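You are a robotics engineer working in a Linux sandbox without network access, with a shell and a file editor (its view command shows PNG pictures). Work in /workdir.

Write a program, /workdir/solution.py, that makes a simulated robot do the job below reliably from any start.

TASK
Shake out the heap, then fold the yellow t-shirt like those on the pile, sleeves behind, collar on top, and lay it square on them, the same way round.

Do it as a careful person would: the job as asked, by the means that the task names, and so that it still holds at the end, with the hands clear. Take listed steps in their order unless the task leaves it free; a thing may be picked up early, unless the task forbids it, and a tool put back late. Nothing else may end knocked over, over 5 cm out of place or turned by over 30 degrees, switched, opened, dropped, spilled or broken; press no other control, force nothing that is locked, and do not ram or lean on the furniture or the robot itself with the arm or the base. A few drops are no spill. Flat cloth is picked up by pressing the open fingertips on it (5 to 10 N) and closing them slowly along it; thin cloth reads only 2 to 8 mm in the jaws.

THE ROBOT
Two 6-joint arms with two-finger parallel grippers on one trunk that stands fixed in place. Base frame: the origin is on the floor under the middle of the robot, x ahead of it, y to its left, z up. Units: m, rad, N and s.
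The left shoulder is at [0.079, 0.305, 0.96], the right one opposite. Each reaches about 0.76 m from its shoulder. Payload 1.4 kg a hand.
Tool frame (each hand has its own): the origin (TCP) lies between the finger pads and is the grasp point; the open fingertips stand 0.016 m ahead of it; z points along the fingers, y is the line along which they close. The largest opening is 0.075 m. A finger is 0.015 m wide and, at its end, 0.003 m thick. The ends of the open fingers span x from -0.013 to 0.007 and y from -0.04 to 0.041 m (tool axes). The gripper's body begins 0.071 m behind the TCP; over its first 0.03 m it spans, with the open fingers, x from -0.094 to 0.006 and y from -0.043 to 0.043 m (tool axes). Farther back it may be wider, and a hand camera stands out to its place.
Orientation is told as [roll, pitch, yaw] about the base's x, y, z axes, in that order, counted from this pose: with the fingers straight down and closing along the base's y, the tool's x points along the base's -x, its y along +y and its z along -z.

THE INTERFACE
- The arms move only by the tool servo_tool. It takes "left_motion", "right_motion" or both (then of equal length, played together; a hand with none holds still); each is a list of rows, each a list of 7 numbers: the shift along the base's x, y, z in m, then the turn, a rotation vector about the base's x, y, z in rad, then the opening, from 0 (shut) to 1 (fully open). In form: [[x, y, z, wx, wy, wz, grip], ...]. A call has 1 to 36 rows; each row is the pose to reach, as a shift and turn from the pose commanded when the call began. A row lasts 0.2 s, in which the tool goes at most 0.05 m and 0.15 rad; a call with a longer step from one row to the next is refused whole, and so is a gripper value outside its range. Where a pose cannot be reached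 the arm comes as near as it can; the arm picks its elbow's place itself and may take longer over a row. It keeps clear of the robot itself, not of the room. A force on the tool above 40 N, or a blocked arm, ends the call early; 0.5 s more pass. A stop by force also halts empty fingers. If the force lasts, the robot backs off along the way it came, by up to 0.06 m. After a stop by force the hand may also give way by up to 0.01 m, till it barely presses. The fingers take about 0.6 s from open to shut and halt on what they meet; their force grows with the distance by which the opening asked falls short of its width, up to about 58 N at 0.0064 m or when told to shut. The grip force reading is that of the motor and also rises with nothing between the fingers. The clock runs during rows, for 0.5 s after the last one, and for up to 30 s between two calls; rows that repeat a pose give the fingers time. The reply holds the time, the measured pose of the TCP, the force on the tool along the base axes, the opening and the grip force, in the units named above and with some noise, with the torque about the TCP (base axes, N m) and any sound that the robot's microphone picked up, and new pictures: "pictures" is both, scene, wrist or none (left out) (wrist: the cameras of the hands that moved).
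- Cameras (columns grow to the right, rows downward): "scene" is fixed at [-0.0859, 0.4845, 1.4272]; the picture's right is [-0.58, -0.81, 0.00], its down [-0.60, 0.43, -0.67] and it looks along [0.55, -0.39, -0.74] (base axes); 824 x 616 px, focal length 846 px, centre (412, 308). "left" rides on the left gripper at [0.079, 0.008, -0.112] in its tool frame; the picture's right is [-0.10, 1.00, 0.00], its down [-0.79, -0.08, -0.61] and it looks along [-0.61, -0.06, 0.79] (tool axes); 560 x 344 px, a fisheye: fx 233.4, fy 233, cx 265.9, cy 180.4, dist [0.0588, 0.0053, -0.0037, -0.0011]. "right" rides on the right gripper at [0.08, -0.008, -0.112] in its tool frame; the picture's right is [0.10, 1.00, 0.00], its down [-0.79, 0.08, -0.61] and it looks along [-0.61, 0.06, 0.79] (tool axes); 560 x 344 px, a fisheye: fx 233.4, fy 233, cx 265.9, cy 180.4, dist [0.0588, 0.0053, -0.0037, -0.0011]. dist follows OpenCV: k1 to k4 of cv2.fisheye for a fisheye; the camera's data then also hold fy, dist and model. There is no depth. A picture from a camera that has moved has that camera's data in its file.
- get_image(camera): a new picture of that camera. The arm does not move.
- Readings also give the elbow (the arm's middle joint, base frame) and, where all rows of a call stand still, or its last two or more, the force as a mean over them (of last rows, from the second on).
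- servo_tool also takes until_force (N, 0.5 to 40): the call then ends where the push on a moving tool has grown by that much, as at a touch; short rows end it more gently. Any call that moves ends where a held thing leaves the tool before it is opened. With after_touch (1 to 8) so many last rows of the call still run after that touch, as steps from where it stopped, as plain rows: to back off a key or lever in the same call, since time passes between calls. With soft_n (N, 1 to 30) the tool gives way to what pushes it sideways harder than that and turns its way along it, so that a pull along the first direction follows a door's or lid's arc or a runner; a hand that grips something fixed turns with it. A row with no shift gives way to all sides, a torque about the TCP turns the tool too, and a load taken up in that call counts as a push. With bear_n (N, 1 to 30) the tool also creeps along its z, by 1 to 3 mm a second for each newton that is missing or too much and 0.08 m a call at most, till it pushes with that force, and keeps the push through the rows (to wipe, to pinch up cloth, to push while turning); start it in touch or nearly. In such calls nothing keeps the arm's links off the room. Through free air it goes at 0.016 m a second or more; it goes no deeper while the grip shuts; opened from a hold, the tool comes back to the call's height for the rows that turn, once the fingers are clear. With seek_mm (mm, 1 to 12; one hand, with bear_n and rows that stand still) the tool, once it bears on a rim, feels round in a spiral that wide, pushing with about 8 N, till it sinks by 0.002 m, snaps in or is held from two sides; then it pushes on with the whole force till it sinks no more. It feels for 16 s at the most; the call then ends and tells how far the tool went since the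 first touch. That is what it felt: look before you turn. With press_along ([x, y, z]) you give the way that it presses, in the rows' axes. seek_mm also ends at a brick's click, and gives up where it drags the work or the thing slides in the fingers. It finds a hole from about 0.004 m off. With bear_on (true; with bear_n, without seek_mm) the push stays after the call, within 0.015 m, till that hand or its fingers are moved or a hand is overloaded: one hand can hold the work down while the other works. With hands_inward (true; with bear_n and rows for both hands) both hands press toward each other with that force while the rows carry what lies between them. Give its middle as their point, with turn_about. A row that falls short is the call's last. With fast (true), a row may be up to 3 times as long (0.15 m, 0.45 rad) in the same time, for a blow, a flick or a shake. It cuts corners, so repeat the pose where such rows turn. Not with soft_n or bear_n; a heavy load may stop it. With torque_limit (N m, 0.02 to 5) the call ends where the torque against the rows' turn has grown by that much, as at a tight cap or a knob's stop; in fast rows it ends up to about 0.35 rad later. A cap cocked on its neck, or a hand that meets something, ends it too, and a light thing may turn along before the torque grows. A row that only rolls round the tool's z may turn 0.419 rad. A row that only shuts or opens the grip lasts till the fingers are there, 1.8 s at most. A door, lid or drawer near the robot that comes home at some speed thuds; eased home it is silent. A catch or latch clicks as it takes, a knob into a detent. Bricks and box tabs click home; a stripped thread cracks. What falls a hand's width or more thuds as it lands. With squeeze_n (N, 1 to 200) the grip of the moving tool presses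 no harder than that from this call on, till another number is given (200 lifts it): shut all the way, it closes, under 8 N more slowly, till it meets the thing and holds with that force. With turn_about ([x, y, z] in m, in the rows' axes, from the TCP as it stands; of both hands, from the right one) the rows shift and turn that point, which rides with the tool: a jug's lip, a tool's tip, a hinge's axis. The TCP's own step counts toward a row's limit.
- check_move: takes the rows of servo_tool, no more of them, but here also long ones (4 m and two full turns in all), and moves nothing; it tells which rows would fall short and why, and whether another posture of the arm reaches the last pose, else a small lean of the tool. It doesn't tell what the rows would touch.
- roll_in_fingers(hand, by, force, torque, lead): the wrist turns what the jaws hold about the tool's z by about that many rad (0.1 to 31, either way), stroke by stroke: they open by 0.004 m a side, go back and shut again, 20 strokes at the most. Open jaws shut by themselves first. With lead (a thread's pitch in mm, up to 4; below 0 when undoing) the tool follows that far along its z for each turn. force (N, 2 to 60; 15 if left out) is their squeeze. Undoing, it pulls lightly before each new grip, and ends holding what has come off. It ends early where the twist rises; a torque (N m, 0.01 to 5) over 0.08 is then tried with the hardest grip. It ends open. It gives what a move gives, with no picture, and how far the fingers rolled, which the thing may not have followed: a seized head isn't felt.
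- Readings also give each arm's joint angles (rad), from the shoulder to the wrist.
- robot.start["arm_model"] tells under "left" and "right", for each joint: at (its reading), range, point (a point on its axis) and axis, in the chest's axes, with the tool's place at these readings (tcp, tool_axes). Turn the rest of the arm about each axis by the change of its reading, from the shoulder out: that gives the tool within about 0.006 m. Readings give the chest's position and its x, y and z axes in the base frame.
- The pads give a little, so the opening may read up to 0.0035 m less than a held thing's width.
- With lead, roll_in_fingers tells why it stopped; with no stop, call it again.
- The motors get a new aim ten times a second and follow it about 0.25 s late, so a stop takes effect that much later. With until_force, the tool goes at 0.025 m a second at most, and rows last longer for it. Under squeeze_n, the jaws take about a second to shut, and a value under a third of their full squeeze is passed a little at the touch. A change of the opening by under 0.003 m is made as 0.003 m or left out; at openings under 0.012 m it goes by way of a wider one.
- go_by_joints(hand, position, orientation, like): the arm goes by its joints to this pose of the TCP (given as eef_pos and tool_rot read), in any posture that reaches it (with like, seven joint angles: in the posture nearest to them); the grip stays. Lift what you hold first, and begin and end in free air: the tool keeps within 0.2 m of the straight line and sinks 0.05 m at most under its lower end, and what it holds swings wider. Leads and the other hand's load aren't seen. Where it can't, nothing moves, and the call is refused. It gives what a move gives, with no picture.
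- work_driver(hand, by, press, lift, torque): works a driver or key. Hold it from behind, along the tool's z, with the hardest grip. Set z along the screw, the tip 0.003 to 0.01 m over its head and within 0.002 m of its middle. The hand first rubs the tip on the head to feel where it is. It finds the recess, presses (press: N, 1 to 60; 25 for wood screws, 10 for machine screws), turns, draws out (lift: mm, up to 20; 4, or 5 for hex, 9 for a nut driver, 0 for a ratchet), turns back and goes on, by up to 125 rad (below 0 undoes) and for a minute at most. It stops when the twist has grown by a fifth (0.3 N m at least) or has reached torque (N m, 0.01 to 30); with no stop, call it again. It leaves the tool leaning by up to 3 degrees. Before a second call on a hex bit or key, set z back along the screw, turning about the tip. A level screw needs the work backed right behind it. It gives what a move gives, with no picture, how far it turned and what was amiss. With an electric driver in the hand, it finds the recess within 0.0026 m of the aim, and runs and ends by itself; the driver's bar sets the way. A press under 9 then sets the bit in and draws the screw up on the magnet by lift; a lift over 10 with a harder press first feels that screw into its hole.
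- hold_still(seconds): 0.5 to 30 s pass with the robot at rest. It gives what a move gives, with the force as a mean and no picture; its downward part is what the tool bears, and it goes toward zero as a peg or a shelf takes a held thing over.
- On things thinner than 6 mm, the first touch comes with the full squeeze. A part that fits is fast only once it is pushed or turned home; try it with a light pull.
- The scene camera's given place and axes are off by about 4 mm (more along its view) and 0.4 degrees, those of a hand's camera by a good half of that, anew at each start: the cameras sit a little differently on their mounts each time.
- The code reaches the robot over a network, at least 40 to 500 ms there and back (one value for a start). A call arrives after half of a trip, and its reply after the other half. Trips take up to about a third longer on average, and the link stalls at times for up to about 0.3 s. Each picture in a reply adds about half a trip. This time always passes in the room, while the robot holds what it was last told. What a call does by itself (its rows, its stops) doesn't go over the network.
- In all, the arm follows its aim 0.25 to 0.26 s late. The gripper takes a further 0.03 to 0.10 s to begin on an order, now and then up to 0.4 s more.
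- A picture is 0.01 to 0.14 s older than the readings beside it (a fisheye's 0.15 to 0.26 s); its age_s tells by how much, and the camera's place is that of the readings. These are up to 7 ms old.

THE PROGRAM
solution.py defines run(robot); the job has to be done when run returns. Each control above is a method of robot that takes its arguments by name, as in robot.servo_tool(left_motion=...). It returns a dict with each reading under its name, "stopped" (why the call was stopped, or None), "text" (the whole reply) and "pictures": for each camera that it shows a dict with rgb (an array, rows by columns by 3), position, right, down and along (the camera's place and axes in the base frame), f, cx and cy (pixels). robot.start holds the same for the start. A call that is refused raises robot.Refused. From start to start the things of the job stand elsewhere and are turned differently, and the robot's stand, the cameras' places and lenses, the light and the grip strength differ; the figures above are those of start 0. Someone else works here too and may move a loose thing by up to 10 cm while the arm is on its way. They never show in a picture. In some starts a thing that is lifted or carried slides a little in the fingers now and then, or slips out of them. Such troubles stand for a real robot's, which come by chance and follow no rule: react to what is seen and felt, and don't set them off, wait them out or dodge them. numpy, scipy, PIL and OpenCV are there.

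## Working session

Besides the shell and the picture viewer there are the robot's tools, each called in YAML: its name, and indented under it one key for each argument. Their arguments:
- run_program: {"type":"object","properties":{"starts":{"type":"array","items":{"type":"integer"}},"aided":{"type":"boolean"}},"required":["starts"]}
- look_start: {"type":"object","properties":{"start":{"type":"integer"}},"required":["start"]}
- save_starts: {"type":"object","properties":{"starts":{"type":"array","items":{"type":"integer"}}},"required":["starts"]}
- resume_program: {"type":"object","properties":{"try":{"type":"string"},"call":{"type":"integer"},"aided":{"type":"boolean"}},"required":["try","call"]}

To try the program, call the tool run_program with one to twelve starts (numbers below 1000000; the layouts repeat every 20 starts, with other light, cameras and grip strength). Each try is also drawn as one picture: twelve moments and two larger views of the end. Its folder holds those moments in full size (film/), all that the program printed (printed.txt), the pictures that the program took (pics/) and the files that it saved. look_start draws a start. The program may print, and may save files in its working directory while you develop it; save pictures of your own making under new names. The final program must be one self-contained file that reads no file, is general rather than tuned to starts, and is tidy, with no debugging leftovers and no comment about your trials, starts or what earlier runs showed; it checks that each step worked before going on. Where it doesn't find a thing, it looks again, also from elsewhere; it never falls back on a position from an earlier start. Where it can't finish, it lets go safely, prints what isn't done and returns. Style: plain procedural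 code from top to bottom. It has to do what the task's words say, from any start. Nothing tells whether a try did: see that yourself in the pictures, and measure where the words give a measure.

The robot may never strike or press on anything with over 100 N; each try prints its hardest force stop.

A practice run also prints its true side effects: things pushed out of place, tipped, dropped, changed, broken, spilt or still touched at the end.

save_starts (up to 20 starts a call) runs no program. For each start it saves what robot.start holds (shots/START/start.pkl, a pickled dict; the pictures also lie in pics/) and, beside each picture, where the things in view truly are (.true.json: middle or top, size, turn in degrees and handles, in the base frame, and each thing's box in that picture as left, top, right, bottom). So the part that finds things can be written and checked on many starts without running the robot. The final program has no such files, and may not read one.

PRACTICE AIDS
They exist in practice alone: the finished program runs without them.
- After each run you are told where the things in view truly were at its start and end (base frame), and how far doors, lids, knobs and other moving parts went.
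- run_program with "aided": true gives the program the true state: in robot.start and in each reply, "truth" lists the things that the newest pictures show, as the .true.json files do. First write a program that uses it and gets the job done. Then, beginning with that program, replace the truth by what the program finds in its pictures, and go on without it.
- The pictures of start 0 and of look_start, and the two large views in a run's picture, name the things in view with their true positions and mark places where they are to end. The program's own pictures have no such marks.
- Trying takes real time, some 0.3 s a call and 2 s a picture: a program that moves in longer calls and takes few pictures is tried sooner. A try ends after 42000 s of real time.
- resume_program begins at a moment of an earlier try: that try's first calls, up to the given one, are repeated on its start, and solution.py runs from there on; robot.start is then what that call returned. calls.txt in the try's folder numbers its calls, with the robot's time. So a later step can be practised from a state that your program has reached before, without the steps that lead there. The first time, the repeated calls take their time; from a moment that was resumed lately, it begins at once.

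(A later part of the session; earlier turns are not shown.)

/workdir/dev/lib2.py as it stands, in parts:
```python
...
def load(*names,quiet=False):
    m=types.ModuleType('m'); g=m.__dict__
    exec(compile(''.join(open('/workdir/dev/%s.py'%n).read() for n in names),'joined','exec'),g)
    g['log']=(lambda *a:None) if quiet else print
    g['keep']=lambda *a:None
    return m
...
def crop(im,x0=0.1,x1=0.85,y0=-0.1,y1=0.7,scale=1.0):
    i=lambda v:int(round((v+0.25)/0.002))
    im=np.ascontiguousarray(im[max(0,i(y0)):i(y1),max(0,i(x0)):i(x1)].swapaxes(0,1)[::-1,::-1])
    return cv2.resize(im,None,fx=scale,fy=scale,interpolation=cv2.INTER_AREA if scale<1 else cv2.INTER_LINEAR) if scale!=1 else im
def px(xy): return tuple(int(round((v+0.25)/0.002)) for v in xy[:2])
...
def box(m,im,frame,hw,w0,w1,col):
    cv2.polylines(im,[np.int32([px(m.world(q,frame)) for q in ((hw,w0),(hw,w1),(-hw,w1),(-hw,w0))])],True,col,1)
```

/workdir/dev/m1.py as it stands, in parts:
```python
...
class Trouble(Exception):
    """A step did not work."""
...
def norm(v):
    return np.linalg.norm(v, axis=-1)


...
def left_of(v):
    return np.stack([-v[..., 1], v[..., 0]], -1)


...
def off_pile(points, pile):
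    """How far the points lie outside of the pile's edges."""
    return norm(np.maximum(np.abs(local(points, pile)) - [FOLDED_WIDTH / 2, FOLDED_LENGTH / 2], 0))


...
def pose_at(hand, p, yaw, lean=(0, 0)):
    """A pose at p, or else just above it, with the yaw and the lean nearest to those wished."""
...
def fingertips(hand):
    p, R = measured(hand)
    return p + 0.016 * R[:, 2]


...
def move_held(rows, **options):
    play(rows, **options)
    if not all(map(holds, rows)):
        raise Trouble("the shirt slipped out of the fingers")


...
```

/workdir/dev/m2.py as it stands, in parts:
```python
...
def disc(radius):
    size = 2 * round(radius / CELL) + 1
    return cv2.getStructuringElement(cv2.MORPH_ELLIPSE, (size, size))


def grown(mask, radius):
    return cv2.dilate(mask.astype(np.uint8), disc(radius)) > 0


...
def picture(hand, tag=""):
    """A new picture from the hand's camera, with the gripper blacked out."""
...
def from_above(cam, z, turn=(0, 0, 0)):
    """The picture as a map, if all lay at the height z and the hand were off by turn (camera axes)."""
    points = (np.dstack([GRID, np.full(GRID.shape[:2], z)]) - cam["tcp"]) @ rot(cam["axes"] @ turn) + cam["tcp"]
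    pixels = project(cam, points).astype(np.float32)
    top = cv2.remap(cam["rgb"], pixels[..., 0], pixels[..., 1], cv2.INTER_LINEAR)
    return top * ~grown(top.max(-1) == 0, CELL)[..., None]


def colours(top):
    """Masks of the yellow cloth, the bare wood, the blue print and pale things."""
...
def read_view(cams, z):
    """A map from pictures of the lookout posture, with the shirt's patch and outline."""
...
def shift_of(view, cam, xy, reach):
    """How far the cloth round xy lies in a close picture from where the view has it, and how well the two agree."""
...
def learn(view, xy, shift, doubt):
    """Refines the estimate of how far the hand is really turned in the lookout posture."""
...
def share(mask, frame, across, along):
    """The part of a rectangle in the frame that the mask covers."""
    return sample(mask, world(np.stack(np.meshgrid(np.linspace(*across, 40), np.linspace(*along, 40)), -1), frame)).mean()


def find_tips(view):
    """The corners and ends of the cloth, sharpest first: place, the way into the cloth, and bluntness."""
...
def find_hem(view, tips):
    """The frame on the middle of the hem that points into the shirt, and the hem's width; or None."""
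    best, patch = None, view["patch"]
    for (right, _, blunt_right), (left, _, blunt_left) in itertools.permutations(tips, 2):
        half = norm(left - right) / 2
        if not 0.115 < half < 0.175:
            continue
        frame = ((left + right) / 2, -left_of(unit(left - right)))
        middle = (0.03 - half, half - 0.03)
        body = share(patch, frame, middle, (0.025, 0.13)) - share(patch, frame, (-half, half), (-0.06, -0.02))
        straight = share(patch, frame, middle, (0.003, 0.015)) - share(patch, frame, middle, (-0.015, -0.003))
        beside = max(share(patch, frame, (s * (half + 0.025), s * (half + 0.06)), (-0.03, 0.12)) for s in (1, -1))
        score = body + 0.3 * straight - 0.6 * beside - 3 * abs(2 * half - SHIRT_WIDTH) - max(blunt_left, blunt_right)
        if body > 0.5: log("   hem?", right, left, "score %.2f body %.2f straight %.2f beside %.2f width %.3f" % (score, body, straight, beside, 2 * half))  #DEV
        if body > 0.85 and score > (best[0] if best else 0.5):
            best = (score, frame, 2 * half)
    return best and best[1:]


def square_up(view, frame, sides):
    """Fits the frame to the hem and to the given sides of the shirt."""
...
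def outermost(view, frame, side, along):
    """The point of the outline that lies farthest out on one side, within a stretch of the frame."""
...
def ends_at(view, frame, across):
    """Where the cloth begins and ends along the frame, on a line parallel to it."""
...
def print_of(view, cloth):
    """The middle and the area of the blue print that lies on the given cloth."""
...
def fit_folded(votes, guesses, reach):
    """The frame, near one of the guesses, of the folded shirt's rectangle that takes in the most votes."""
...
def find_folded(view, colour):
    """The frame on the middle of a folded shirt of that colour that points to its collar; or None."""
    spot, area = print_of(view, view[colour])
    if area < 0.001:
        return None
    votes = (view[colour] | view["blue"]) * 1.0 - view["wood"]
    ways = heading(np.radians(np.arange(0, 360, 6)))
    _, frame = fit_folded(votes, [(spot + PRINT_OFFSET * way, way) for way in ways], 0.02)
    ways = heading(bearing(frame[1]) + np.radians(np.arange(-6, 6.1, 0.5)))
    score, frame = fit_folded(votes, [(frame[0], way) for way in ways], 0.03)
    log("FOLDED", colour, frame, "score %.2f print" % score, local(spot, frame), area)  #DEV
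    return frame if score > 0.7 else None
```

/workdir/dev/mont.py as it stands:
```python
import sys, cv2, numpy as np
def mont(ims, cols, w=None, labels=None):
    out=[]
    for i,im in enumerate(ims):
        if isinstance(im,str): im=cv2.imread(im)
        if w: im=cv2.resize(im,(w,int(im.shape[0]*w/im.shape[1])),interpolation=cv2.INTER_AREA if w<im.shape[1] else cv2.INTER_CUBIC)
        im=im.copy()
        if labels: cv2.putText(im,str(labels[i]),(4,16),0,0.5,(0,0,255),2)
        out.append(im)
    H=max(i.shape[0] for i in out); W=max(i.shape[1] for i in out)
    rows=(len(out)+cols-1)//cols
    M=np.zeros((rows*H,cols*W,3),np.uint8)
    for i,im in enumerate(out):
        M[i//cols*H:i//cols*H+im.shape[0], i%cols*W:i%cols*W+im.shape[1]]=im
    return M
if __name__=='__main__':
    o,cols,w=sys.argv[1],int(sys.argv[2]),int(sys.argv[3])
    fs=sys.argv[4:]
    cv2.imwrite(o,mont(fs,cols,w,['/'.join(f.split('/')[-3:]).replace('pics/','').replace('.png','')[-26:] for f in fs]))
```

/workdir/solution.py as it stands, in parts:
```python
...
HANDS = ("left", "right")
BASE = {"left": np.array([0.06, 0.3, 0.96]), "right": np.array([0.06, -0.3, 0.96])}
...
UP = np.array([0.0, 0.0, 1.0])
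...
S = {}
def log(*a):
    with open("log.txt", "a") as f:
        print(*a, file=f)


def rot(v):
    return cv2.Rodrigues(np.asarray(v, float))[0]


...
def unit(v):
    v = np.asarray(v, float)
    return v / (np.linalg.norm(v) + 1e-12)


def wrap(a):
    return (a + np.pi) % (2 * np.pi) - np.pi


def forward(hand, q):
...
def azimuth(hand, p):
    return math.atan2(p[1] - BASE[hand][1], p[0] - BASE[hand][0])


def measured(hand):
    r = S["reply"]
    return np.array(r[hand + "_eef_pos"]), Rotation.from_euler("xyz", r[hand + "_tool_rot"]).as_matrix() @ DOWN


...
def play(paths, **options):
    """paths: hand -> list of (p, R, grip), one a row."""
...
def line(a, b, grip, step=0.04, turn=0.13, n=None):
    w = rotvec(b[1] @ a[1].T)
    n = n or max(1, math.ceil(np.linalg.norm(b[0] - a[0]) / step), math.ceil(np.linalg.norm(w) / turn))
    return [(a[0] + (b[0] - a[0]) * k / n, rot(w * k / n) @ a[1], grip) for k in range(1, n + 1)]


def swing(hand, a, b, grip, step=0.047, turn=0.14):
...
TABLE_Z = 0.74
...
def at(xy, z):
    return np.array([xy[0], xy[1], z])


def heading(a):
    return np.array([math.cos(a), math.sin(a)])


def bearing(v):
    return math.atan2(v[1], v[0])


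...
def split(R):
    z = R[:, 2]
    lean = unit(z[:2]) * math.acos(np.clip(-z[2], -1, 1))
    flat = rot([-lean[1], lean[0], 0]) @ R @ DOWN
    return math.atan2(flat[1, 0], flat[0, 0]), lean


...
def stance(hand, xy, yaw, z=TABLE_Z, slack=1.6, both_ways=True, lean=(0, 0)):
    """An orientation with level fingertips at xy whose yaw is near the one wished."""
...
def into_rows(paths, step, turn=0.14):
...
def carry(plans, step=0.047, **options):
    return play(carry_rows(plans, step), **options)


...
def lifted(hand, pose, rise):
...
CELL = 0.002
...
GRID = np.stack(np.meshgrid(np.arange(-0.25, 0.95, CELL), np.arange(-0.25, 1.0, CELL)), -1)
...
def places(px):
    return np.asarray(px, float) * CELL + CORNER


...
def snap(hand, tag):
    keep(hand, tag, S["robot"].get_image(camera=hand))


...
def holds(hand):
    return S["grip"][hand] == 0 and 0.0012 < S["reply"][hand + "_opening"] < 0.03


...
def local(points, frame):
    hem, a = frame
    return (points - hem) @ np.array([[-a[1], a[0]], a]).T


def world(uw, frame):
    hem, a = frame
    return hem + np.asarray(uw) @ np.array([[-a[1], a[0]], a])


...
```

View /workdir/view/a.png

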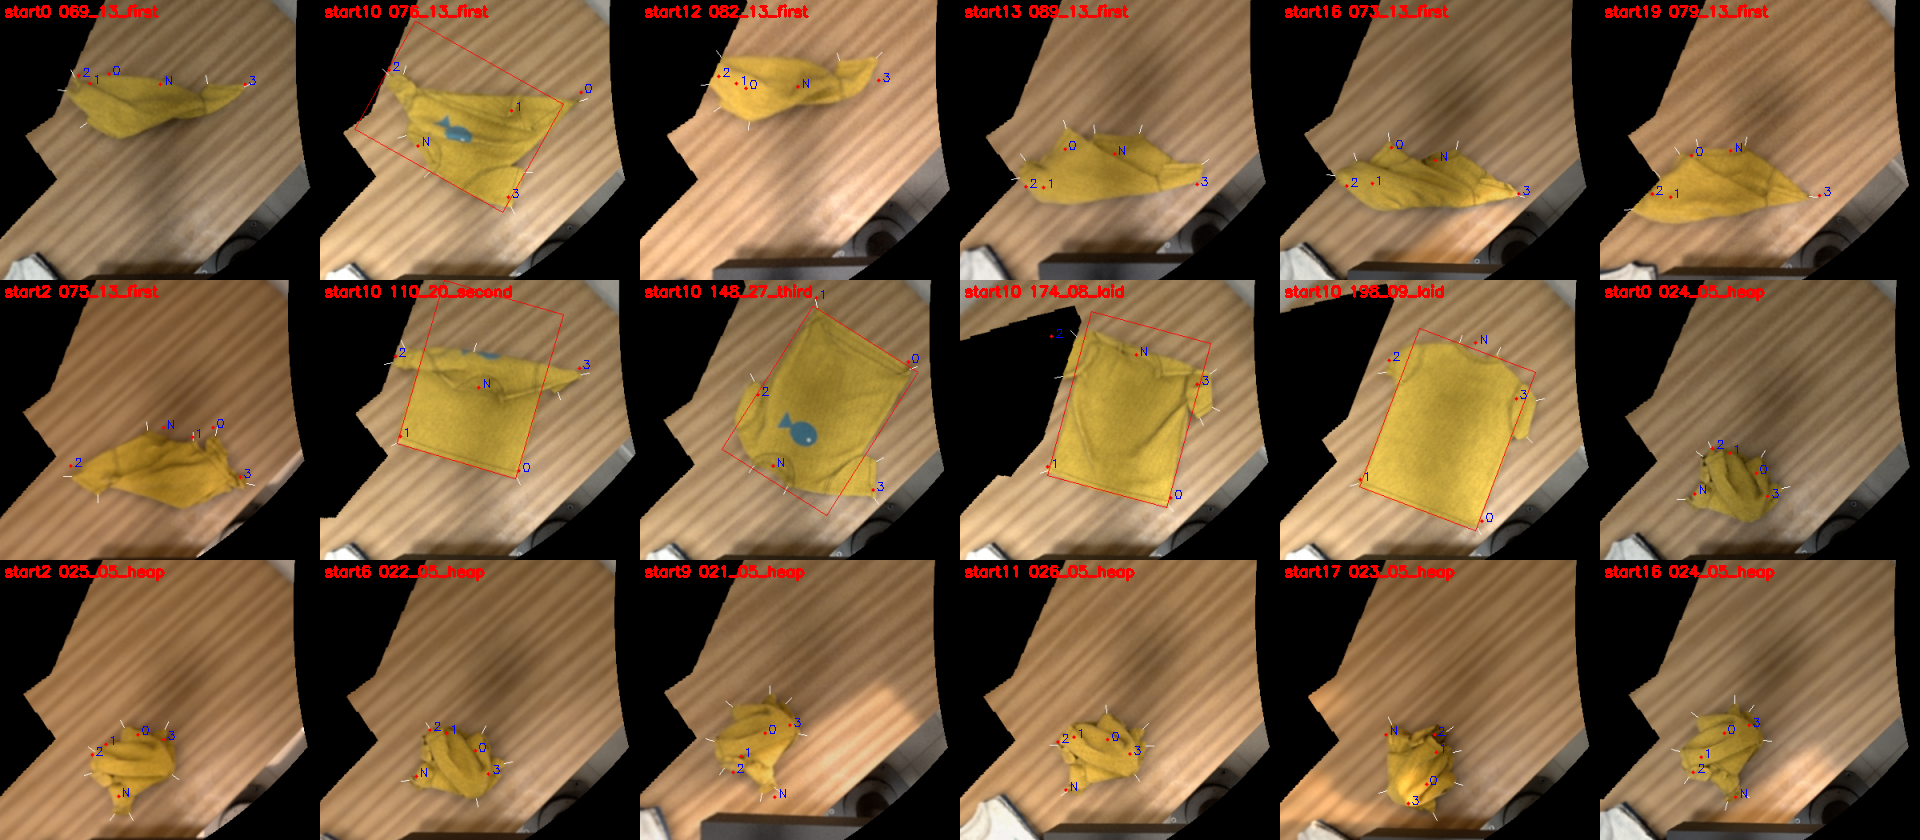

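```bash
cd /workdir/dev
sed -i 's/score > (best\[0\] if best else 0.5)/score > (best[0] if best else 0.66)/; s/return frame if score > 0.7 else None/return frame if score > 0.6 else None/' m2.py
cat > m3.py <<'E'
# ---------------------------------------------------------------- looking and handling

def parking():
    return {"right": swing("right", pose_at("right", np.array([0.58, -0.15, 0.98]), 0.3, (0.3, 0.1)), 0.1)}


def look(spin, tag=""):
    """A picture from the left arm's lookout posture, turned by spin, with the right arm out of the way."""
    play({"left": swing("left", forward("left", LOOKOUT + [spin, 0, 0, 0, 0, 0]), 0.1), **parking()})
    return picture("left", tag)


def spin_for(xy):
    return float(np.clip(azimuth("left", xy) + 0.25, 0, 2.1))


def overview(tag, z=TABLE_Z + 0.004, spin=0.0):
    """A map with the whole shirt on it, from as many sides as that takes."""
    cams = []
    for extra in (0, 0.4, -0.35, 0.9, 1.6):
        cams.append(look(min(spin + extra, 2.3), tag if not cams else "more"))
        view = read_view(cams, z)
        found = view["patch"].sum() * CELL ** 2 > 0.01
        if found and (len(cams) > 2 or not (grown(view["patch"], 0.006) & view["unseen"]).any()):
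            return view
    raise Trouble("the shirt is not to be seen")


def ground(xy):
    return PILE_Z if S["pile"] and off_pile(xy, S["pile"]) < 0.01 else TABLE_Z


def pinch(view, grasps, opening=0.04, bite=0.022, lean=0.0, flips=(0, np.pi), doubt=0.01):
    """grasps: hand -> (a point on the cloth's edge, the way into the cloth). Gives each hand's correction of the view."""
    grip = opening / WIDEST
    middle = np.mean([edge for edge, _ in grasps.values()], 0)
    shifts = {h: np.zeros(2) for h in grasps}

    def stance_of(h):
        edge, way = grasps[h]
        spot = edge + shifts[h] + bite * way
        found = stance(h, spot, way, opening, ground(spot), lean * unit(middle - edge), flips)
        if not found:
            raise Trouble("the shirt's edge is out of reach")
        return found

    rows = {}
    for h in grasps:
        pose = stance_of(h)[:2]
        high = lifted(h, pose, 0.11)
        rows[h] = swing(h, high, grip) + line(high, lifted(h, pose, 0.06), grip, 0.03)
        log("PINCH", h, grasps[h], split(pose[1]))  #DEV
    play(rows)
    for h, (edge, _) in grasps.items():
        shifts[h], agreement = shift_of(view, picture(h, "hover"), edge, 0.08)
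        log("shift", h, shifts[h], "agree %.2f" % agreement)  #DEV
        if norm(shifts[h]) > 0.025:
            play({h: line(measured(h), lifted(h, stance_of(h)[:2], 0.06), grip)})
            shifts[h], agreement = shift_of(view, picture(h, "hover"), edge, 0.08)
            log("shift again", h, shifts[h], "agree %.2f" % agreement)  #DEV
        if agreement < 0.5:
            raise Trouble("the shirt is not where it lay")
        learn(view, edge, shifts[h], doubt if h == "left" else 2 * doubt)
    log("eps", np.linalg.solve(S["weight"], S["evidence"]))  #DEV
    empty = list(grasps)
    for press in (5, 7, 9):
        rows = {}
        for h in empty:
            # The finger behind the edge goes a little lower and scoops the cloth toward the other one.
            p, R, axis = stance_of(h)
            dipped = rot(0.04 * np.cross(at(axis, 0), UP)) @ R
            near = p + 0.016 * (R - dipped)[:, 2] + 0.008 * UP
            rows[h] = line(measured(h), (near, dipped), grip, least=3) + [(near, dipped, grip)] * 4
            rows[h] += [(near + at(axis, 0) * opening / 2 * min(1, f + 0.25), dipped, grip * (1 - f))
                        for f in (0.25, 0.5, 0.75, 1)]
        count = max(map(len, rows.values()))
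        play({h: r[:1] * (count - len(r)) + r for h, r in rows.items()}, bear_n=press)
        empty = [h for h in empty if not holds(h)]
        if not empty:
            return shifts
        log("EMPTY", empty)  #DEV
        for h in empty: snap(h, "empty")  #DEV
        play({h: line(measured(h), lifted(h, measured(h), 0.04), grip, least=3) for h in empty})
        bite += 0.008
    raise Trouble("the fingers got no hold on the shirt")


def release(hands, away=(0, 0), opening=0.035):
    rows, grip = {}, opening / WIDEST
    for h in hands:
        p, R = measured(h)
        out = pose_at(h, p - (0.025 + 0.04 * norm(R[:2, 2])) * R[:, 2] + at(away, 0), *split(R))
        rows[h] = [(p + k * 0.001 * UP, R, grip) for k in (1, 2, 3)]
        rows[h] += line(rows[h][-1], out, grip, 0.02) + line(out, lifted(h, out, 0.08), grip)
    play(rows)


def let_go():
    """Puts down what the hands still hold and takes them up from the table."""
    for _ in range(3):
        try:
            high = [h for h in HANDS if holds(h) and fingertips(h)[2] > ground(fingertips(h)[:2]) + 0.08]
            plans = {}
            for h in high:
                p, R = measured(h)
                xy = [max(p[0], 0.26), p[1]] if p[1] < 0.5 else p[:2]
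                plans[h] = ([], pose_at(h, at(xy, ground(xy) + 0.05), split(R)[0]))
            if plans:
                carry(plans)
            busy = [h for h in HANDS if S["grip"][h] == 0 or fingertips(h)[2] < TABLE_Z + 0.09]
            if busy:
                release(busy)
            return
        except Trouble as trouble:
            print("While letting go:", trouble)
    play({h: [(*measured(h), 0.5)] * 3 for h in HANDS})


def lay(tops, ends):
    """Lifts the shirt to the tops, shakes it there and draws it out over the table to the ends."""
    hands = list(tops)

    def yaw_for(h, places):
        if len(hands) == 1:
            return 0.0
        now = measured("left")[0] - measured("right")[0]
        return split(measured(h)[1])[0] + wrap(bearing(places["left"] - places["right"]) - bearing(now))

    drag = np.mean([ends[h] - tops[h][:2] for h in hands], 0)
    high = {h: pose_at(h, tops[h], yaw_for(h, tops)) for h in hands}
    low = {h: pose_at(h, at(ends[h], TABLE_Z + 0.028), yaw_for(h, ends), -0.5 * unit(drag)) for h in hands}
    carry({h: ([measured(h)[0] + 0.1 * UP], high[h]) for h in hands})
    jerk = at(0.06 * unit(drag), -0.1)
    move_held({h: [(p + k * jerk, R, 0) for k in (1, 1, 0, 0, 1, 1, 0, 0, 0)] for h, (p, R) in high.items()}, fast=True)
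    snap("scene", "hang")  #DEV
    carry({h: ([at(tops[h], TABLE_Z + 0.028 + 0.9 * norm(drag))], low[h]) for h in hands})
    return unit(drag)


def both(middle, across, span):
    """Places for the two hands, span apart on a line in the direction across."""
    reach = np.zeros(len(middle))
    reach[:2] = span / 2 * heading(across)
    return {"left": middle + reach, "right": middle - reach}


def turn_over(hands, move, rise=0.8, height=0.016, lean=0.6, step=0.03):
    """Carries the held edge in an arc by move and ends at that height over where it lay."""
    plans, way = {}, unit(move)
    for h in hands:
        R, tip = measured(h)[1], fingertips(h)
        yaw, tilt = split(R)
        kept = tilt - (tilt @ way) * way if len(hands) > 1 else np.zeros(2)
        R_end = pose_at(h, tip + at(move, height + 0.016), yaw, kept - lean * way)[1]
        points = [tip + at((1 - math.cos(a)) / 2 * move, rise * norm(move) / 2 * math.sin(a) + height * a / np.pi)
                  - 0.016 * unit(R[:, 2] + (R_end - R)[:, 2] * a / np.pi) for a in np.linspace(0, np.pi, 7)[1:]]
        plans[h] = (points[:-1], pose_at(h, points[-1], yaw, split(R_end)[1]))
    carry(plans, step)


E
cat > m4.py <<'E'
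# ---------------------------------------------------------------- shaking out

def share_out(first, second):
    """Gives each of two grasps to the hand that can take it without the arms meeting; or None."""
    best = (0.14, None)
    for grasps in (dict(left=first, right=second), dict(left=second, right=first)):
        room = 1.0
        for h, other in (HANDS, HANDS[::-1]):
            edge, way = grasps[h]
            arm = np.linspace(BASE[h][:2], edge, 30)
            room = min(room, norm(arm - grasps[other][0]).min())
            if not stance(h, edge + 0.022 * way + 0.01 * heading(azimuth(h, edge)), way, 0.04, TABLE_Z):
                room = 0
        crossed = bearing(grasps["left"][0] - BASE["right"][:2]) < bearing(grasps["right"][0] - BASE["right"][:2]) and \
            bearing(grasps["left"][0] - BASE["left"][:2]) < bearing(grasps["right"][0] - BASE["left"][:2])
        if room > best[0] and not crossed:
            best = (room, grasps)
    return best[1]


def nearest(tips, xy):
    return min(tips, key=lambda tip: norm(tip[0] - xy))[:2]


def lay_by_tip(view, tips, held):
    """Hangs the shirt from one tip and draws it out in a strip, which has its farthest corner for its other end."""
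    held = np.array(held if held else [view["outline"].mean(0)])
    tips = sorted(tips, key=lambda tip: tip[2] - 0.5 * norm(held - tip[0]).min())
    tips = [(edge, way) for edge, way, _ in tips if stance("left", edge + 0.022 * way, way, 0.04, ground(edge))]
    if not tips:
        raise Trouble("the shirt is out of reach")
    pinch(view, {"left": tips[0]}, doubt=0.02)
    way = lay({"left": np.array([0.42, 0.6, 1.34])}, {"left": np.array([0.42, 0.07])})
    held = [fingertips("left")[:2]]
    release(["left"], 0.015 * way)
    return held


def lay_by_pair(view, grasps):
    """Hangs the shirt from two tips and lays it away from the robot, so that what hung down lies near."""
    pinch(view, grasps, doubt=0.015)
    span = min(norm(fingertips("left") - fingertips("right")) + 0.005, 0.47)
    way = lay(both(np.array([0.26, 0.3, 1.21]), 1.31, span), both(np.array([0.6, 0.21]), 1.31, span))
    held = [fingertips(h)[:2] for h in HANDS]
    release(HANDS, 0.015 * way)
    return held


def lay_by_hem(view, grasps, change_hands):
    """Hangs the shirt from its hem and lays it flat, or else so that each hand can take the other one's corner."""
    pinch(view, grasps)
    span = min(norm(fingertips("left") - fingertips("right")) + 0.04, SHIRT_WIDTH - 0.035)
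    if not change_hands:
        way = lay(both(np.array([0.68, 0.165, 1.23]), 1.22, span), both(np.array([0.27, 0.315]), 1.22, span))
        held = [fingertips(h)[:2] for h in HANDS]
        release(HANDS, 0.015 * way)
        return held
    way = lay(both(np.array([0.34, 0.4, 1.23]), 0.85, span), both(np.array([0.43, 0.165]), 0.35, span))
    pivot = fingertips("right")[:2]
    release(["right"], 0.015 * way)
    play(parking())
    arc = [at(pivot + span * heading(a), TABLE_Z + 0.03) for a in (0.1, -0.15, -0.4)]
    carry({"left": (arc[:-1], pose_at("left", arc[-1], split(measured("left")[1])[0] - 0.75))}, 0.03)
    held = [fingertips("left")[:2], pivot]
    release(["left"], (0, -0.015))
    return held


def lies_flat(view, frame, tries):
    patch = view["patch"]
    body = share(patch, frame, (-0.14, 0.14), (0.008, 0.36))
    corner = min(share(patch, frame, (s * 0.125, s * 0.145), (0.005, 0.025)) for s in (1, -1))
    length = min(ends_at(view, frame, s * 0.075)[1] for s in (1, -1))
    sleeve = min(share(patch, frame, (s * 0.165, s * 0.215), (0.22, 0.42)) for s in (1, -1))
    log("FLAT? body %.3f corner %.2f length %.3f sleeve %.2f" % (body, corner, length, sleeve), frame)  #DEV
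    return body > 0.99 and corner > 0.7 and length > SHIRT_LENGTH - 0.03 and sleeve > (0.08 if tries < 3 else 0.02)


def shake_out():
    """Lifts, shakes and lays the shirt until it lies flat on its front, hem near. Gives the view and the hem's frame."""
    last, held, pairs, hems = None, [], 0, 0
    for _ in range(25):
        if S["reply"]["t"] > S["limit"]: raise SystemError("time cap")  #DEV
        view = overview("after_%s" % last)
        tips = find_tips(view)
        hem = find_hem(view, tips)
        printed = print_of(view, view["yellow"])[1]
        log("STATE", last, "hem", hem, "print", printed)  #DEV
        try:
            grasps, change_hands = None, False
            if hem:
                frame, width = hem
                squared = square_up(view, frame, (1, -1))
                if last == "hem" and printed < 0.0003 and lies_flat(view, squared, hems):
                    return view, squared
                corners = [(world([u, ends_at(view, frame, u)[0]], frame), frame[1])
                           for u in (width / 2 - 0.02, 0.02 - width / 2)]
                grasps = share_out(*corners) if hems < 6 else None
                change_hands = grasps and last != "change" and (printed > 0.002) != (grasps["right"] is corners[0])
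            if last == "change" and not grasps:
                grasps = share_out(*(nearest(tips, xy) for xy in held))
            if grasps:
                last, hems = "change" if change_hands else "hem", hems + 1
                log("MOVE", last)  #DEV
                held = lay_by_hem(view, grasps, change_hands)
                continue
            if last == "tip":
                far = max(tips, key=lambda tip: norm(tip[0] - held[0]))[:2]
                near = nearest(tips, held[0])
                log("   strip", norm(far[0] - near[0]))  #DEV
                grasps = share_out(far, near) if norm(far[0] - near[0]) > 0.43 else None
            elif last == "pair" and pairs < 4:
                depths = [abs(local(tip[0], (held[0], unit(held[1] - held[0])))[0]) for tip in tips]
                peak = tips[np.argmax(depths)][:2]
                far = nearest(tips, max(held, key=lambda xy: norm(xy - peak[0])))
                log("   peak", max(depths), peak, far)  #DEV
                grasps = share_out(peak, far) if max(depths) > 0.17 else None
            if grasps:
                last, pairs = "pair", pairs + 1
                log("MOVE", last)  #DEV
                held = lay_by_pair(view, grasps)
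            else:
                last, pairs, hems = "tip", 0, 0
                log("MOVE", last)  #DEV
                held = lay_by_tip(view, tips, held)
        except Trouble as trouble:
            print("While shaking out:", trouble)
            log("TROUBLE", trouble)  #DEV
            let_go()
            last = None
    raise Trouble("the shirt would not lie flat")


# ---------------------------------------------------------------- folding

def side_seen(frame, side, along):
    """How far out the folded side lies within a stretch of the frame, in a new close picture."""
    close = colours(from_above(picture("left", "over"), TABLE_Z + 0.006))
    cloth = cv2.morphologyEx(close["yellow"].astype(np.uint8), cv2.MORPH_OPEN, disc(0.004)) > 0
    u, w = local(GRID[cloth & grown(close["wood"], CELL)], frame).T
    u = side * u[(w > along[0]) & (w < along[1]) & (side * u > 0.04) & (side * u < 0.2)]
    return np.quantile(u, 0.35) if len(u) > 5 else 0.0


def fold_in(view, frame, side, point, to_along, watched):
    """Turns a point of the shirt's edge over onto its back, so that the side comes to the width of the pile."""
    inward = -side * left_of(frame[1])
    shift = pinch(view, {"left": (world(point, frame), inward)})["left"]
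    frame = (frame[0] + shift, frame[1])
    span = max(2 * (abs(point[0]) - 0.018) - FOLDED_WIDTH, 0.035)
    turn_over(["left"], span * inward + (to_along - point[1]) * frame[1])
    for _ in range(3):
        excess = side_seen(frame, side, watched) - FOLDED_WIDTH / 2
        log("excess", excess)  #DEV
        if excess < 0.005:
            break
        p, R = measured("left")
        carry({"left": ([], pose_at("left", p + at(min(1.8 * excess, 0.06) * inward, 0), *split(R)))}, 0.03)
    release(["left"], 0.01 * inward)


def fold_sides(view, frame):
    """Folds each side with its sleeve onto the back."""
    for side, others in ((1, (-1,)), (-1, ())):
        point = outermost(view, frame, side, (0.22, 0.44))
        log("MOVE sleeve", side, point)  #DEV
        fold_in(view, frame, side, point, np.clip(point[1], 0.3, 0.35), (0.3, 0.38))
        for turn in range(4):
            view = overview("side")
            frame = square_up(view, frame, others)
            S["frame"] = frame  #DEV
            corner = outermost(view, frame, side, (0.012, 0.035))
            point = outermost(view, frame, side, (0.02, 0.44))
            log("FRAME", frame, "corner", corner, "widest", point)  #DEV
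            if abs(point[0]) < FOLDED_WIDTH / 2 + 0.016 or turn == 3:
                break
            if abs(corner[0]) > 0.125:
                point = np.array([corner[0], 0.028])
            log("MOVE tuck", side, point)  #DEV
            fold_in(view, frame, side, point, point[1], (point[1] - 0.025, point[1] + 0.03))
    return view, frame


def near_corners(view, frame):
    """Grasps for both hands at the near end of the narrow shirt."""
    start = ends_at(view, frame, 0)[0]
    sides = np.array([outermost(view, frame, s, (start, start + 0.05))[0] for s in (1, -1)])
    half = np.clip((sides[0] - sides[1]) / 2 - 0.02, 0.068, 0.08)
    return {h: (world([u, ends_at(view, frame, u)[0]], frame), frame[1])
            for h, u in zip(HANDS, sides.mean() + np.array([half, -half]))}


def fold_in_half(view, frame):
    """Folds the hem onto the shoulders."""
    log("MOVE half")  #DEV
    pinch(view, near_corners(view, frame), bite=0.026, lean=0.3)
    turn_over(HANDS, 0.355 * frame[1], rise=0.7, height=0.022, lean=0.3, step=0.04)
    release(HANDS, 0.01 * frame[1])
    view = overview("half", TABLE_Z + 0.015)
    size = np.ptp(local(view["outline"], frame), axis=0)
    log("HALF", size)  #DEV
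    if np.any(np.abs(size - [FOLDED_WIDTH, FOLDED_LENGTH]) > 0.06):
        raise Trouble("the fold came out askew")
    return view


def turn_face_up(view, frame):
    """Lifts the folded shirt by its fold and lays it down on its other side."""
    log("MOVE flip")  #DEV
    pinch(view, near_corners(view, frame), opening=0.05, bite=0.03, lean=0.3, doubt=0.02)
    now = {h: measured(h) for h in HANDS}
    across = (now["left"][0] - now["right"][0])[:2]
    up, down = {}, {}
    for h, side in zip(HANDS, (1, -1)):
        y = 0.26 + side * (norm(across) / 2 + 0.002)
        yaw = split(now[h][1])[0] + np.pi / 2 - bearing(across)
        up[h] = ([now[h][0] + at(0.05 * frame[1], 0.13), now[h][0] + at(0.03 * frame[1], 0.23)],
                 pose_at(h, np.array([0.31, y, 0.985]), yaw, (0, -0.3 * side)))
        down[h] = ([np.array([0.35, y, 0.92])], pose_at(h, np.array([0.495, y, 0.775]), yaw, (-0.4, -0.3 * side)))
    carry(up, 0.04)
    carry(down, 0.03)
    release(HANDS, (0.015, 0), 0.04)


# ---------------------------------------------------------------- stacking

def pile_in(cam):
    return find_folded(read_view([cam], PILE_Z - 0.01), "pale")


def find_pile():
    """Finds the pile from above, then measures its place from close by. Gives the picture from above."""
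    for spin in (1.7, 2.1, 1.3, 0.9, 1.7):
        cam = look(spin, "pile")
        pile = pile_in(cam)
        if pile and abs(spin - spin_for(pile[0])) > 0.3:
            cam = look(spin_for(pile[0]), "pile")
            pile = pile_in(cam)
        if not pile:
            continue
        hover = pose_at("left", at(pile[0] - 0.04 * pile[1], PILE_Z + 0.08), bearing(pile[1]) + np.pi / 2)
        play({"left": swing("left", hover, 0.1)})
        close = colours(from_above(picture("left", "pileclose"), PILE_Z - 0.008))
        score, S["pile"] = fit_folded((close["pale"] | close["blue"]) * 1.0 - close["wood"], [pile], 0.04)
        log("PILE", pile, "close", S["pile"], score, "true", S.get("true pile"))  #DEV
        if score > 0.3:
            return cam
    raise Trouble("the pile is not to be seen")


def tow_path(start, way, pile):
    """The fingers' path and heading that bring the shirt, trailing behind them, round and straight onto the pile."""
    trail, count = 0.15, 60
    first = bearing(way)
    last = first + 2 + wrap(bearing(-pile[1]) - first - 2)
    goal = pile[0] - (FOLDED_LENGTH / 2 - 0.012) * pile[1]

    def unroll(x):
        angles = np.interp(np.linspace(0, 1, count), np.linspace(0, 1, len(x) + 1), [first, *x[1:], last])
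        ways = heading(angles)
        tail = start - trail * way + (np.cumsum(ways, 0) - way) * x[0] / (count - 1)
        return tail + trail * ways, angles, np.linspace(x[0], 0, count)

    def faults(x):
        path, angles, left = unroll(x)
        flank = path - 0.05 * heading(angles) + 0.11 * left_of(heading(angles))
        return np.concatenate([
            200 * (path[-1] - goal), [x[0]],
            np.diff(angles) * np.interp(left[1:], [0.15, 0.35], [1.2, 0.3]) / math.sqrt(x[0] / count),
            40 * np.maximum(norm(path - BASE["left"][:2]) - 0.62, 0),
            20 * np.maximum(0.03 - off_pile(flank, pile), 0) * np.interp(left, [0.25, 0.35], [0, 1])])

    guess = [1.3 * norm(goal - start) + 0.1, *np.linspace(first, last, 10)[1:-1]]
    return unroll(least_squares(faults, guess, bounds=([0.02] + [-np.inf] * 8, np.inf)).x)


def tow(path, angles, left, pile):
    """Draws the held shirt along the path, low over the table and lifted over the pile's edge."""
    heights = np.minimum(np.interp(off_pile(path, pile), [0, 0.04, 0.07, 0.1], [0.822, 0.81, 0.775, 0.752]),
                         np.interp(left, [0, 0.08, 0.15], [0.795, 0.8, 0.822]))
    poses = [measured("left")]
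    for xy, angle, z in list(zip(path, angles, heights))[1:]:
        lean = 0.7 * split(poses[-1][1])[1]
        R = pose_at("left", at(xy, z + 0.016), angle - np.pi / 2, lean)[1]
        poses.append((at(xy, z) - 0.016 * R[:, 2], R))
    climb = max(1, int(np.argmax(heights > 0.76)))
    if climb > 1:
        move_held(into_rows({"left": poses[:climb]}, 0, 0.03))
        snap("left", "foot")  #DEV
    move_held(into_rows({"left": poses[climb - 1:]}, 0, 0.02))
    snap("left", "towed")  #DEV


def stack():
    """Draws the folded shirt by its fold onto the pile and checks how it lies there."""
    above = find_pile()
    view = overview("flipped", TABLE_Z + 0.015)
    folded = find_folded(view, "yellow")
    if not folded:
        raise Trouble("the folded shirt does not show its front")
    log("MOVE tow")  #DEV
    edge = world([0, ends_at(view, folded, 0)[0]], folded)
    pinch(view, {"left": (edge, folded[1])}, opening=0.05, bite=0.03, flips=(0,), doubt=0.02)
    tow(*tow_path(fingertips("left")[:2], -folded[1], S["pile"]), S["pile"])
    release(["left"], -0.005 * S["pile"][1], 0.04)
    pile = pile_in(above)
    view = read_view([look(spin_for(pile[0]), "final")], PILE_Z + 0.012)
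    folded = find_folded(view, "yellow")
    log("FINAL", folded and (local(folded[0], pile), wrap(bearing(folded[1]) - bearing(pile[1]))), S.get("truth"), S.get("true pile"))  #DEV


def run(robot):
    S.update(robot=robot, reply=robot.start, grip={h: 1.0 for h in HANDS}, pile=None,
             weight=np.eye(3) / 0.05 ** 2, evidence=np.zeros(3))
    S["limit"] = 260  #DEV
    for _ in range(1):
        try:
            view, frame = shake_out()
            view, frame = fold_sides(view, frame)
            turn_face_up(fold_in_half(view, frame), frame)
            stack()
            return
        except Trouble as trouble:
            print("Starting over:", trouble)
            log("TROUBLE", trouble)  #DEV
            let_go()
        except Exception as e:  #DEV
            import traceback  #DEV
            log(traceback.format_exc())  #DEV
            print(repr(e))  #DEV
            return  #DEV
    print("The shirt is not folded and stacked.")
E
cat > mk.sh <<'E'
#!/bin/bash
cd /workdir/dev; f=""; for n in m1 m2 devlog m3 m4 "$@"; do f="$f $n.py"; done; cat $f > ../solution.py
E
./mk.sh; python3 -c "import ast;ast.parse(open('/workdir/solution.py').read())"
cat > /tmp/t_tow.py <<'E'
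import sys; sys.path.insert(0,'/workdir/dev')
from lib2 import *
import json,time
m=load('m1','m2','m3','m4',quiet=True); ims=[]; names=[]
P=[(0.078,0.584,-43),(-0.026,0.585,-51),(0.045,0.658,-22),(0.031,0.655,-27),(0.049,0.563,-23),(0.042,0.565,-75),(0.089,0.601,-22),(0.04,0.641,-53),(0.095,0.602,-44),(0.0,0.7,-20)]
for x,y,a in P:
    pile=(np.array([x,y]),m.heading(np.radians(a+90))); t0=time.time()
    path,ang,left=m.tow_path(np.array([0.475,0.26]),np.array([1.,0]),pile)
    im=np.full(m.GRID.shape[:2]+(3,),230,np.uint8)
    box(m,im,pile,0.0945,-0.1145,0.1145,(0,150,0))
    for i in range(0,60,6): box(m,im,(path[i],m.heading(ang[i])),0.09,-0.21,0.012,(200,200-3*i,3*i))
    cv2.polylines(im,[np.int32([px(p) for p in path])],False,(0,0,255),1)
    cv2.circle(im,px([0.06,0.3]),310,(0,0,0),1)
    ims.append(crop(im,-0.2,0.8,0.0,1.1,0.7)); names.append('len %.2f r %.3f'%(left[0],m.norm(path-[0.06,0.3]).max()))
    print(path[-1]-(pile[0]-0.1025*pile[1]),np.degrees(ang[-1]-np.interp([0.3,0.22,0.15,0.08],left[::-1],ang[::-1])),time.time()-t0)
cv2.imwrite('/workdir/view/a.png',mont(ims,5,None,names))
E
python3 /tmp/t_tow.py
```

```text
[-0. -0.] [52.363 30.638 20.842 11.09 ] 0.03023552894592285
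[-0. -0.] [25.141 13.425  8.981  4.728] 0.017057418823242188
[-0.    -0.001] [82.469 60.119 41.918 22.684] 0.011379241943359375
[-0.    -0.001] [74.261 51.789 35.944 19.385] 0.015043497085571289
[-0. -0.] [53.759 29.956 18.847  9.693] 0.029773235321044922
[-0.  0.] [10.19   4.989  3.055  1.507] 0.02330613136291504
[-0.    -0.001] [76.602 48.577 32.48  17.091] 0.0208740234375
[-0. -0.] [45.087 27.03  18.662 10.072] 0.019837617874145508
[-0. -0.] [59.203 35.439 24.21  12.939] 0.0258638858795166
[-0.    -0.001] [86.891 68.675 48.61  26.384] 0.01783919334411621
```

View /workdir/view/a.png

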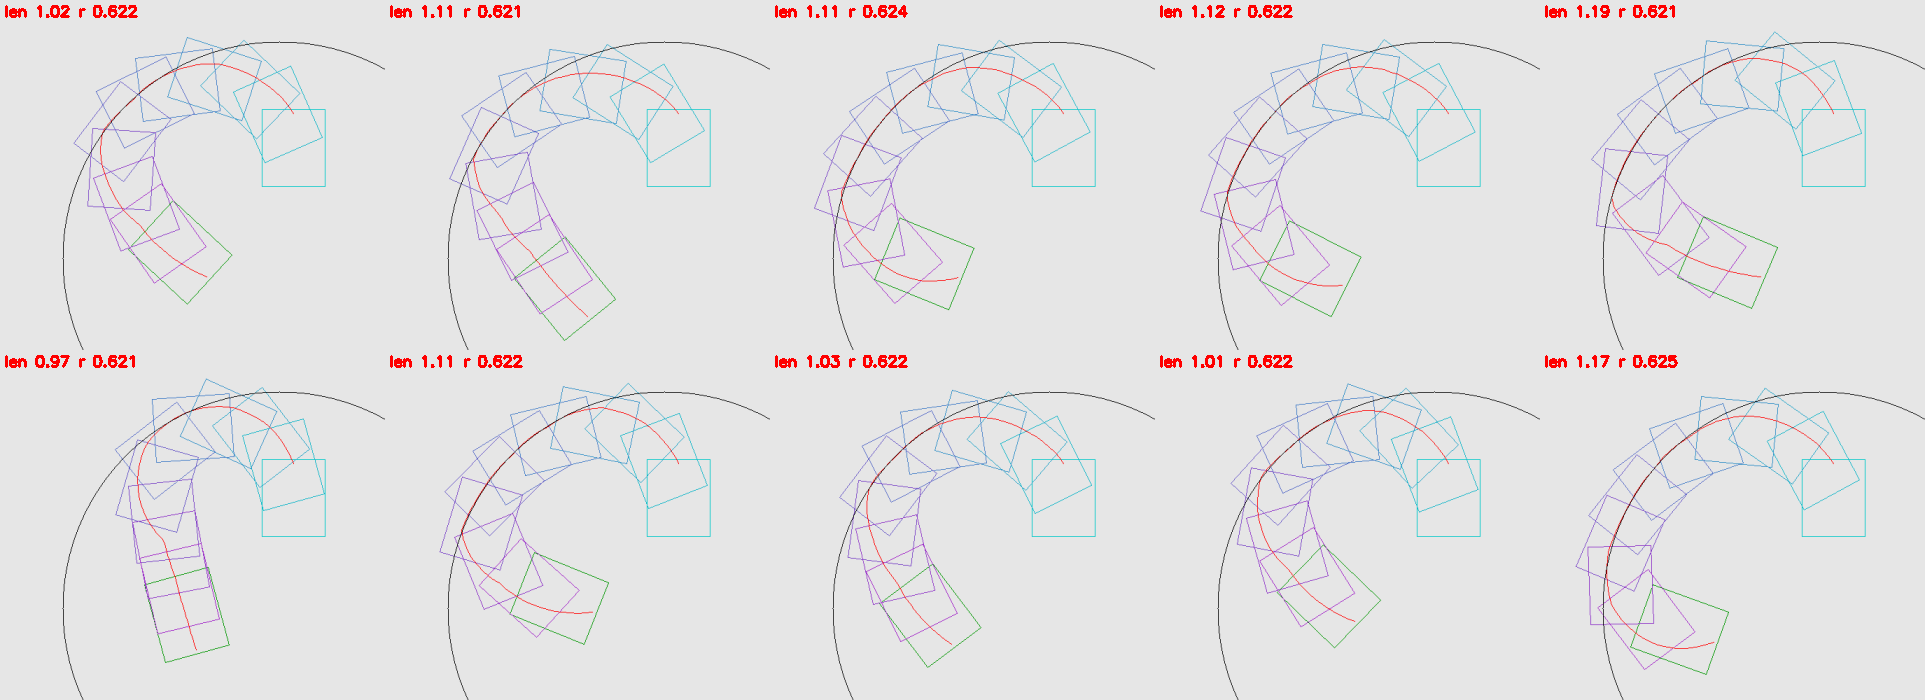

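```bash
cd /workdir/dev
python3 - <<'E'
s=open('m4.py').read()
s=s.replace("""            np.diff(angles) * np.interp(left[1:], [0.15, 0.35], [1.2, 0.3]) / math.sqrt(x[0] / count),
            40 * np.maximum(norm(path - BASE["left"][:2]) - 0.62, 0),""","""            0.3 * np.diff(angles) / math.sqrt(x[0] / count),
            (angles - last) * np.interp(left, [0.1, 0.2, 0.3], [6, 1.5, 0]),
            40 * np.maximum(norm(path - BASE["left"][:2]) - 0.63, 0),""")
s=s.replace("np.linspace(first, last, 10)[1:-1]]","np.linspace(first, last, 16)[1:-1]]").replace("[-np.inf] * 8","[-np.inf] * 14")
open('m4.py','w').write(s)
E
python3 /tmp/t_tow.py
```

```text
[-0. -0.] [48.571  7.536  0.09   0.048] 0.038130998611450195
[-0. -0.] [25.358  4.231 -0.013  0.04 ] 0.02297806739807129
[-0.001 -0.002] [87.32  54.288  3.098  0.193] 0.06036686897277832
[-0.    -0.001] [81.542 42.923  1.795  0.056] 0.059220314025878906
[-0. -0.] [55.384 11.981 -0.102  0.084] 0.060437917709350586
[-0.  0.] [20.792  3.179 -0.02  -0.017] 0.023032665252685547
[-0.    -0.001] [85.021 28.003 -0.02   0.198] 0.06798839569091797
[-0. -0.] [44.933  7.513  0.15   0.085] 0.034784793853759766
[-0. -0.] [59.83  10.255  0.331  0.084] 0.03279590606689453
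[-0.001 -0.007] [88.541 72.319 16.973  1.296] 0.05352330207824707
```

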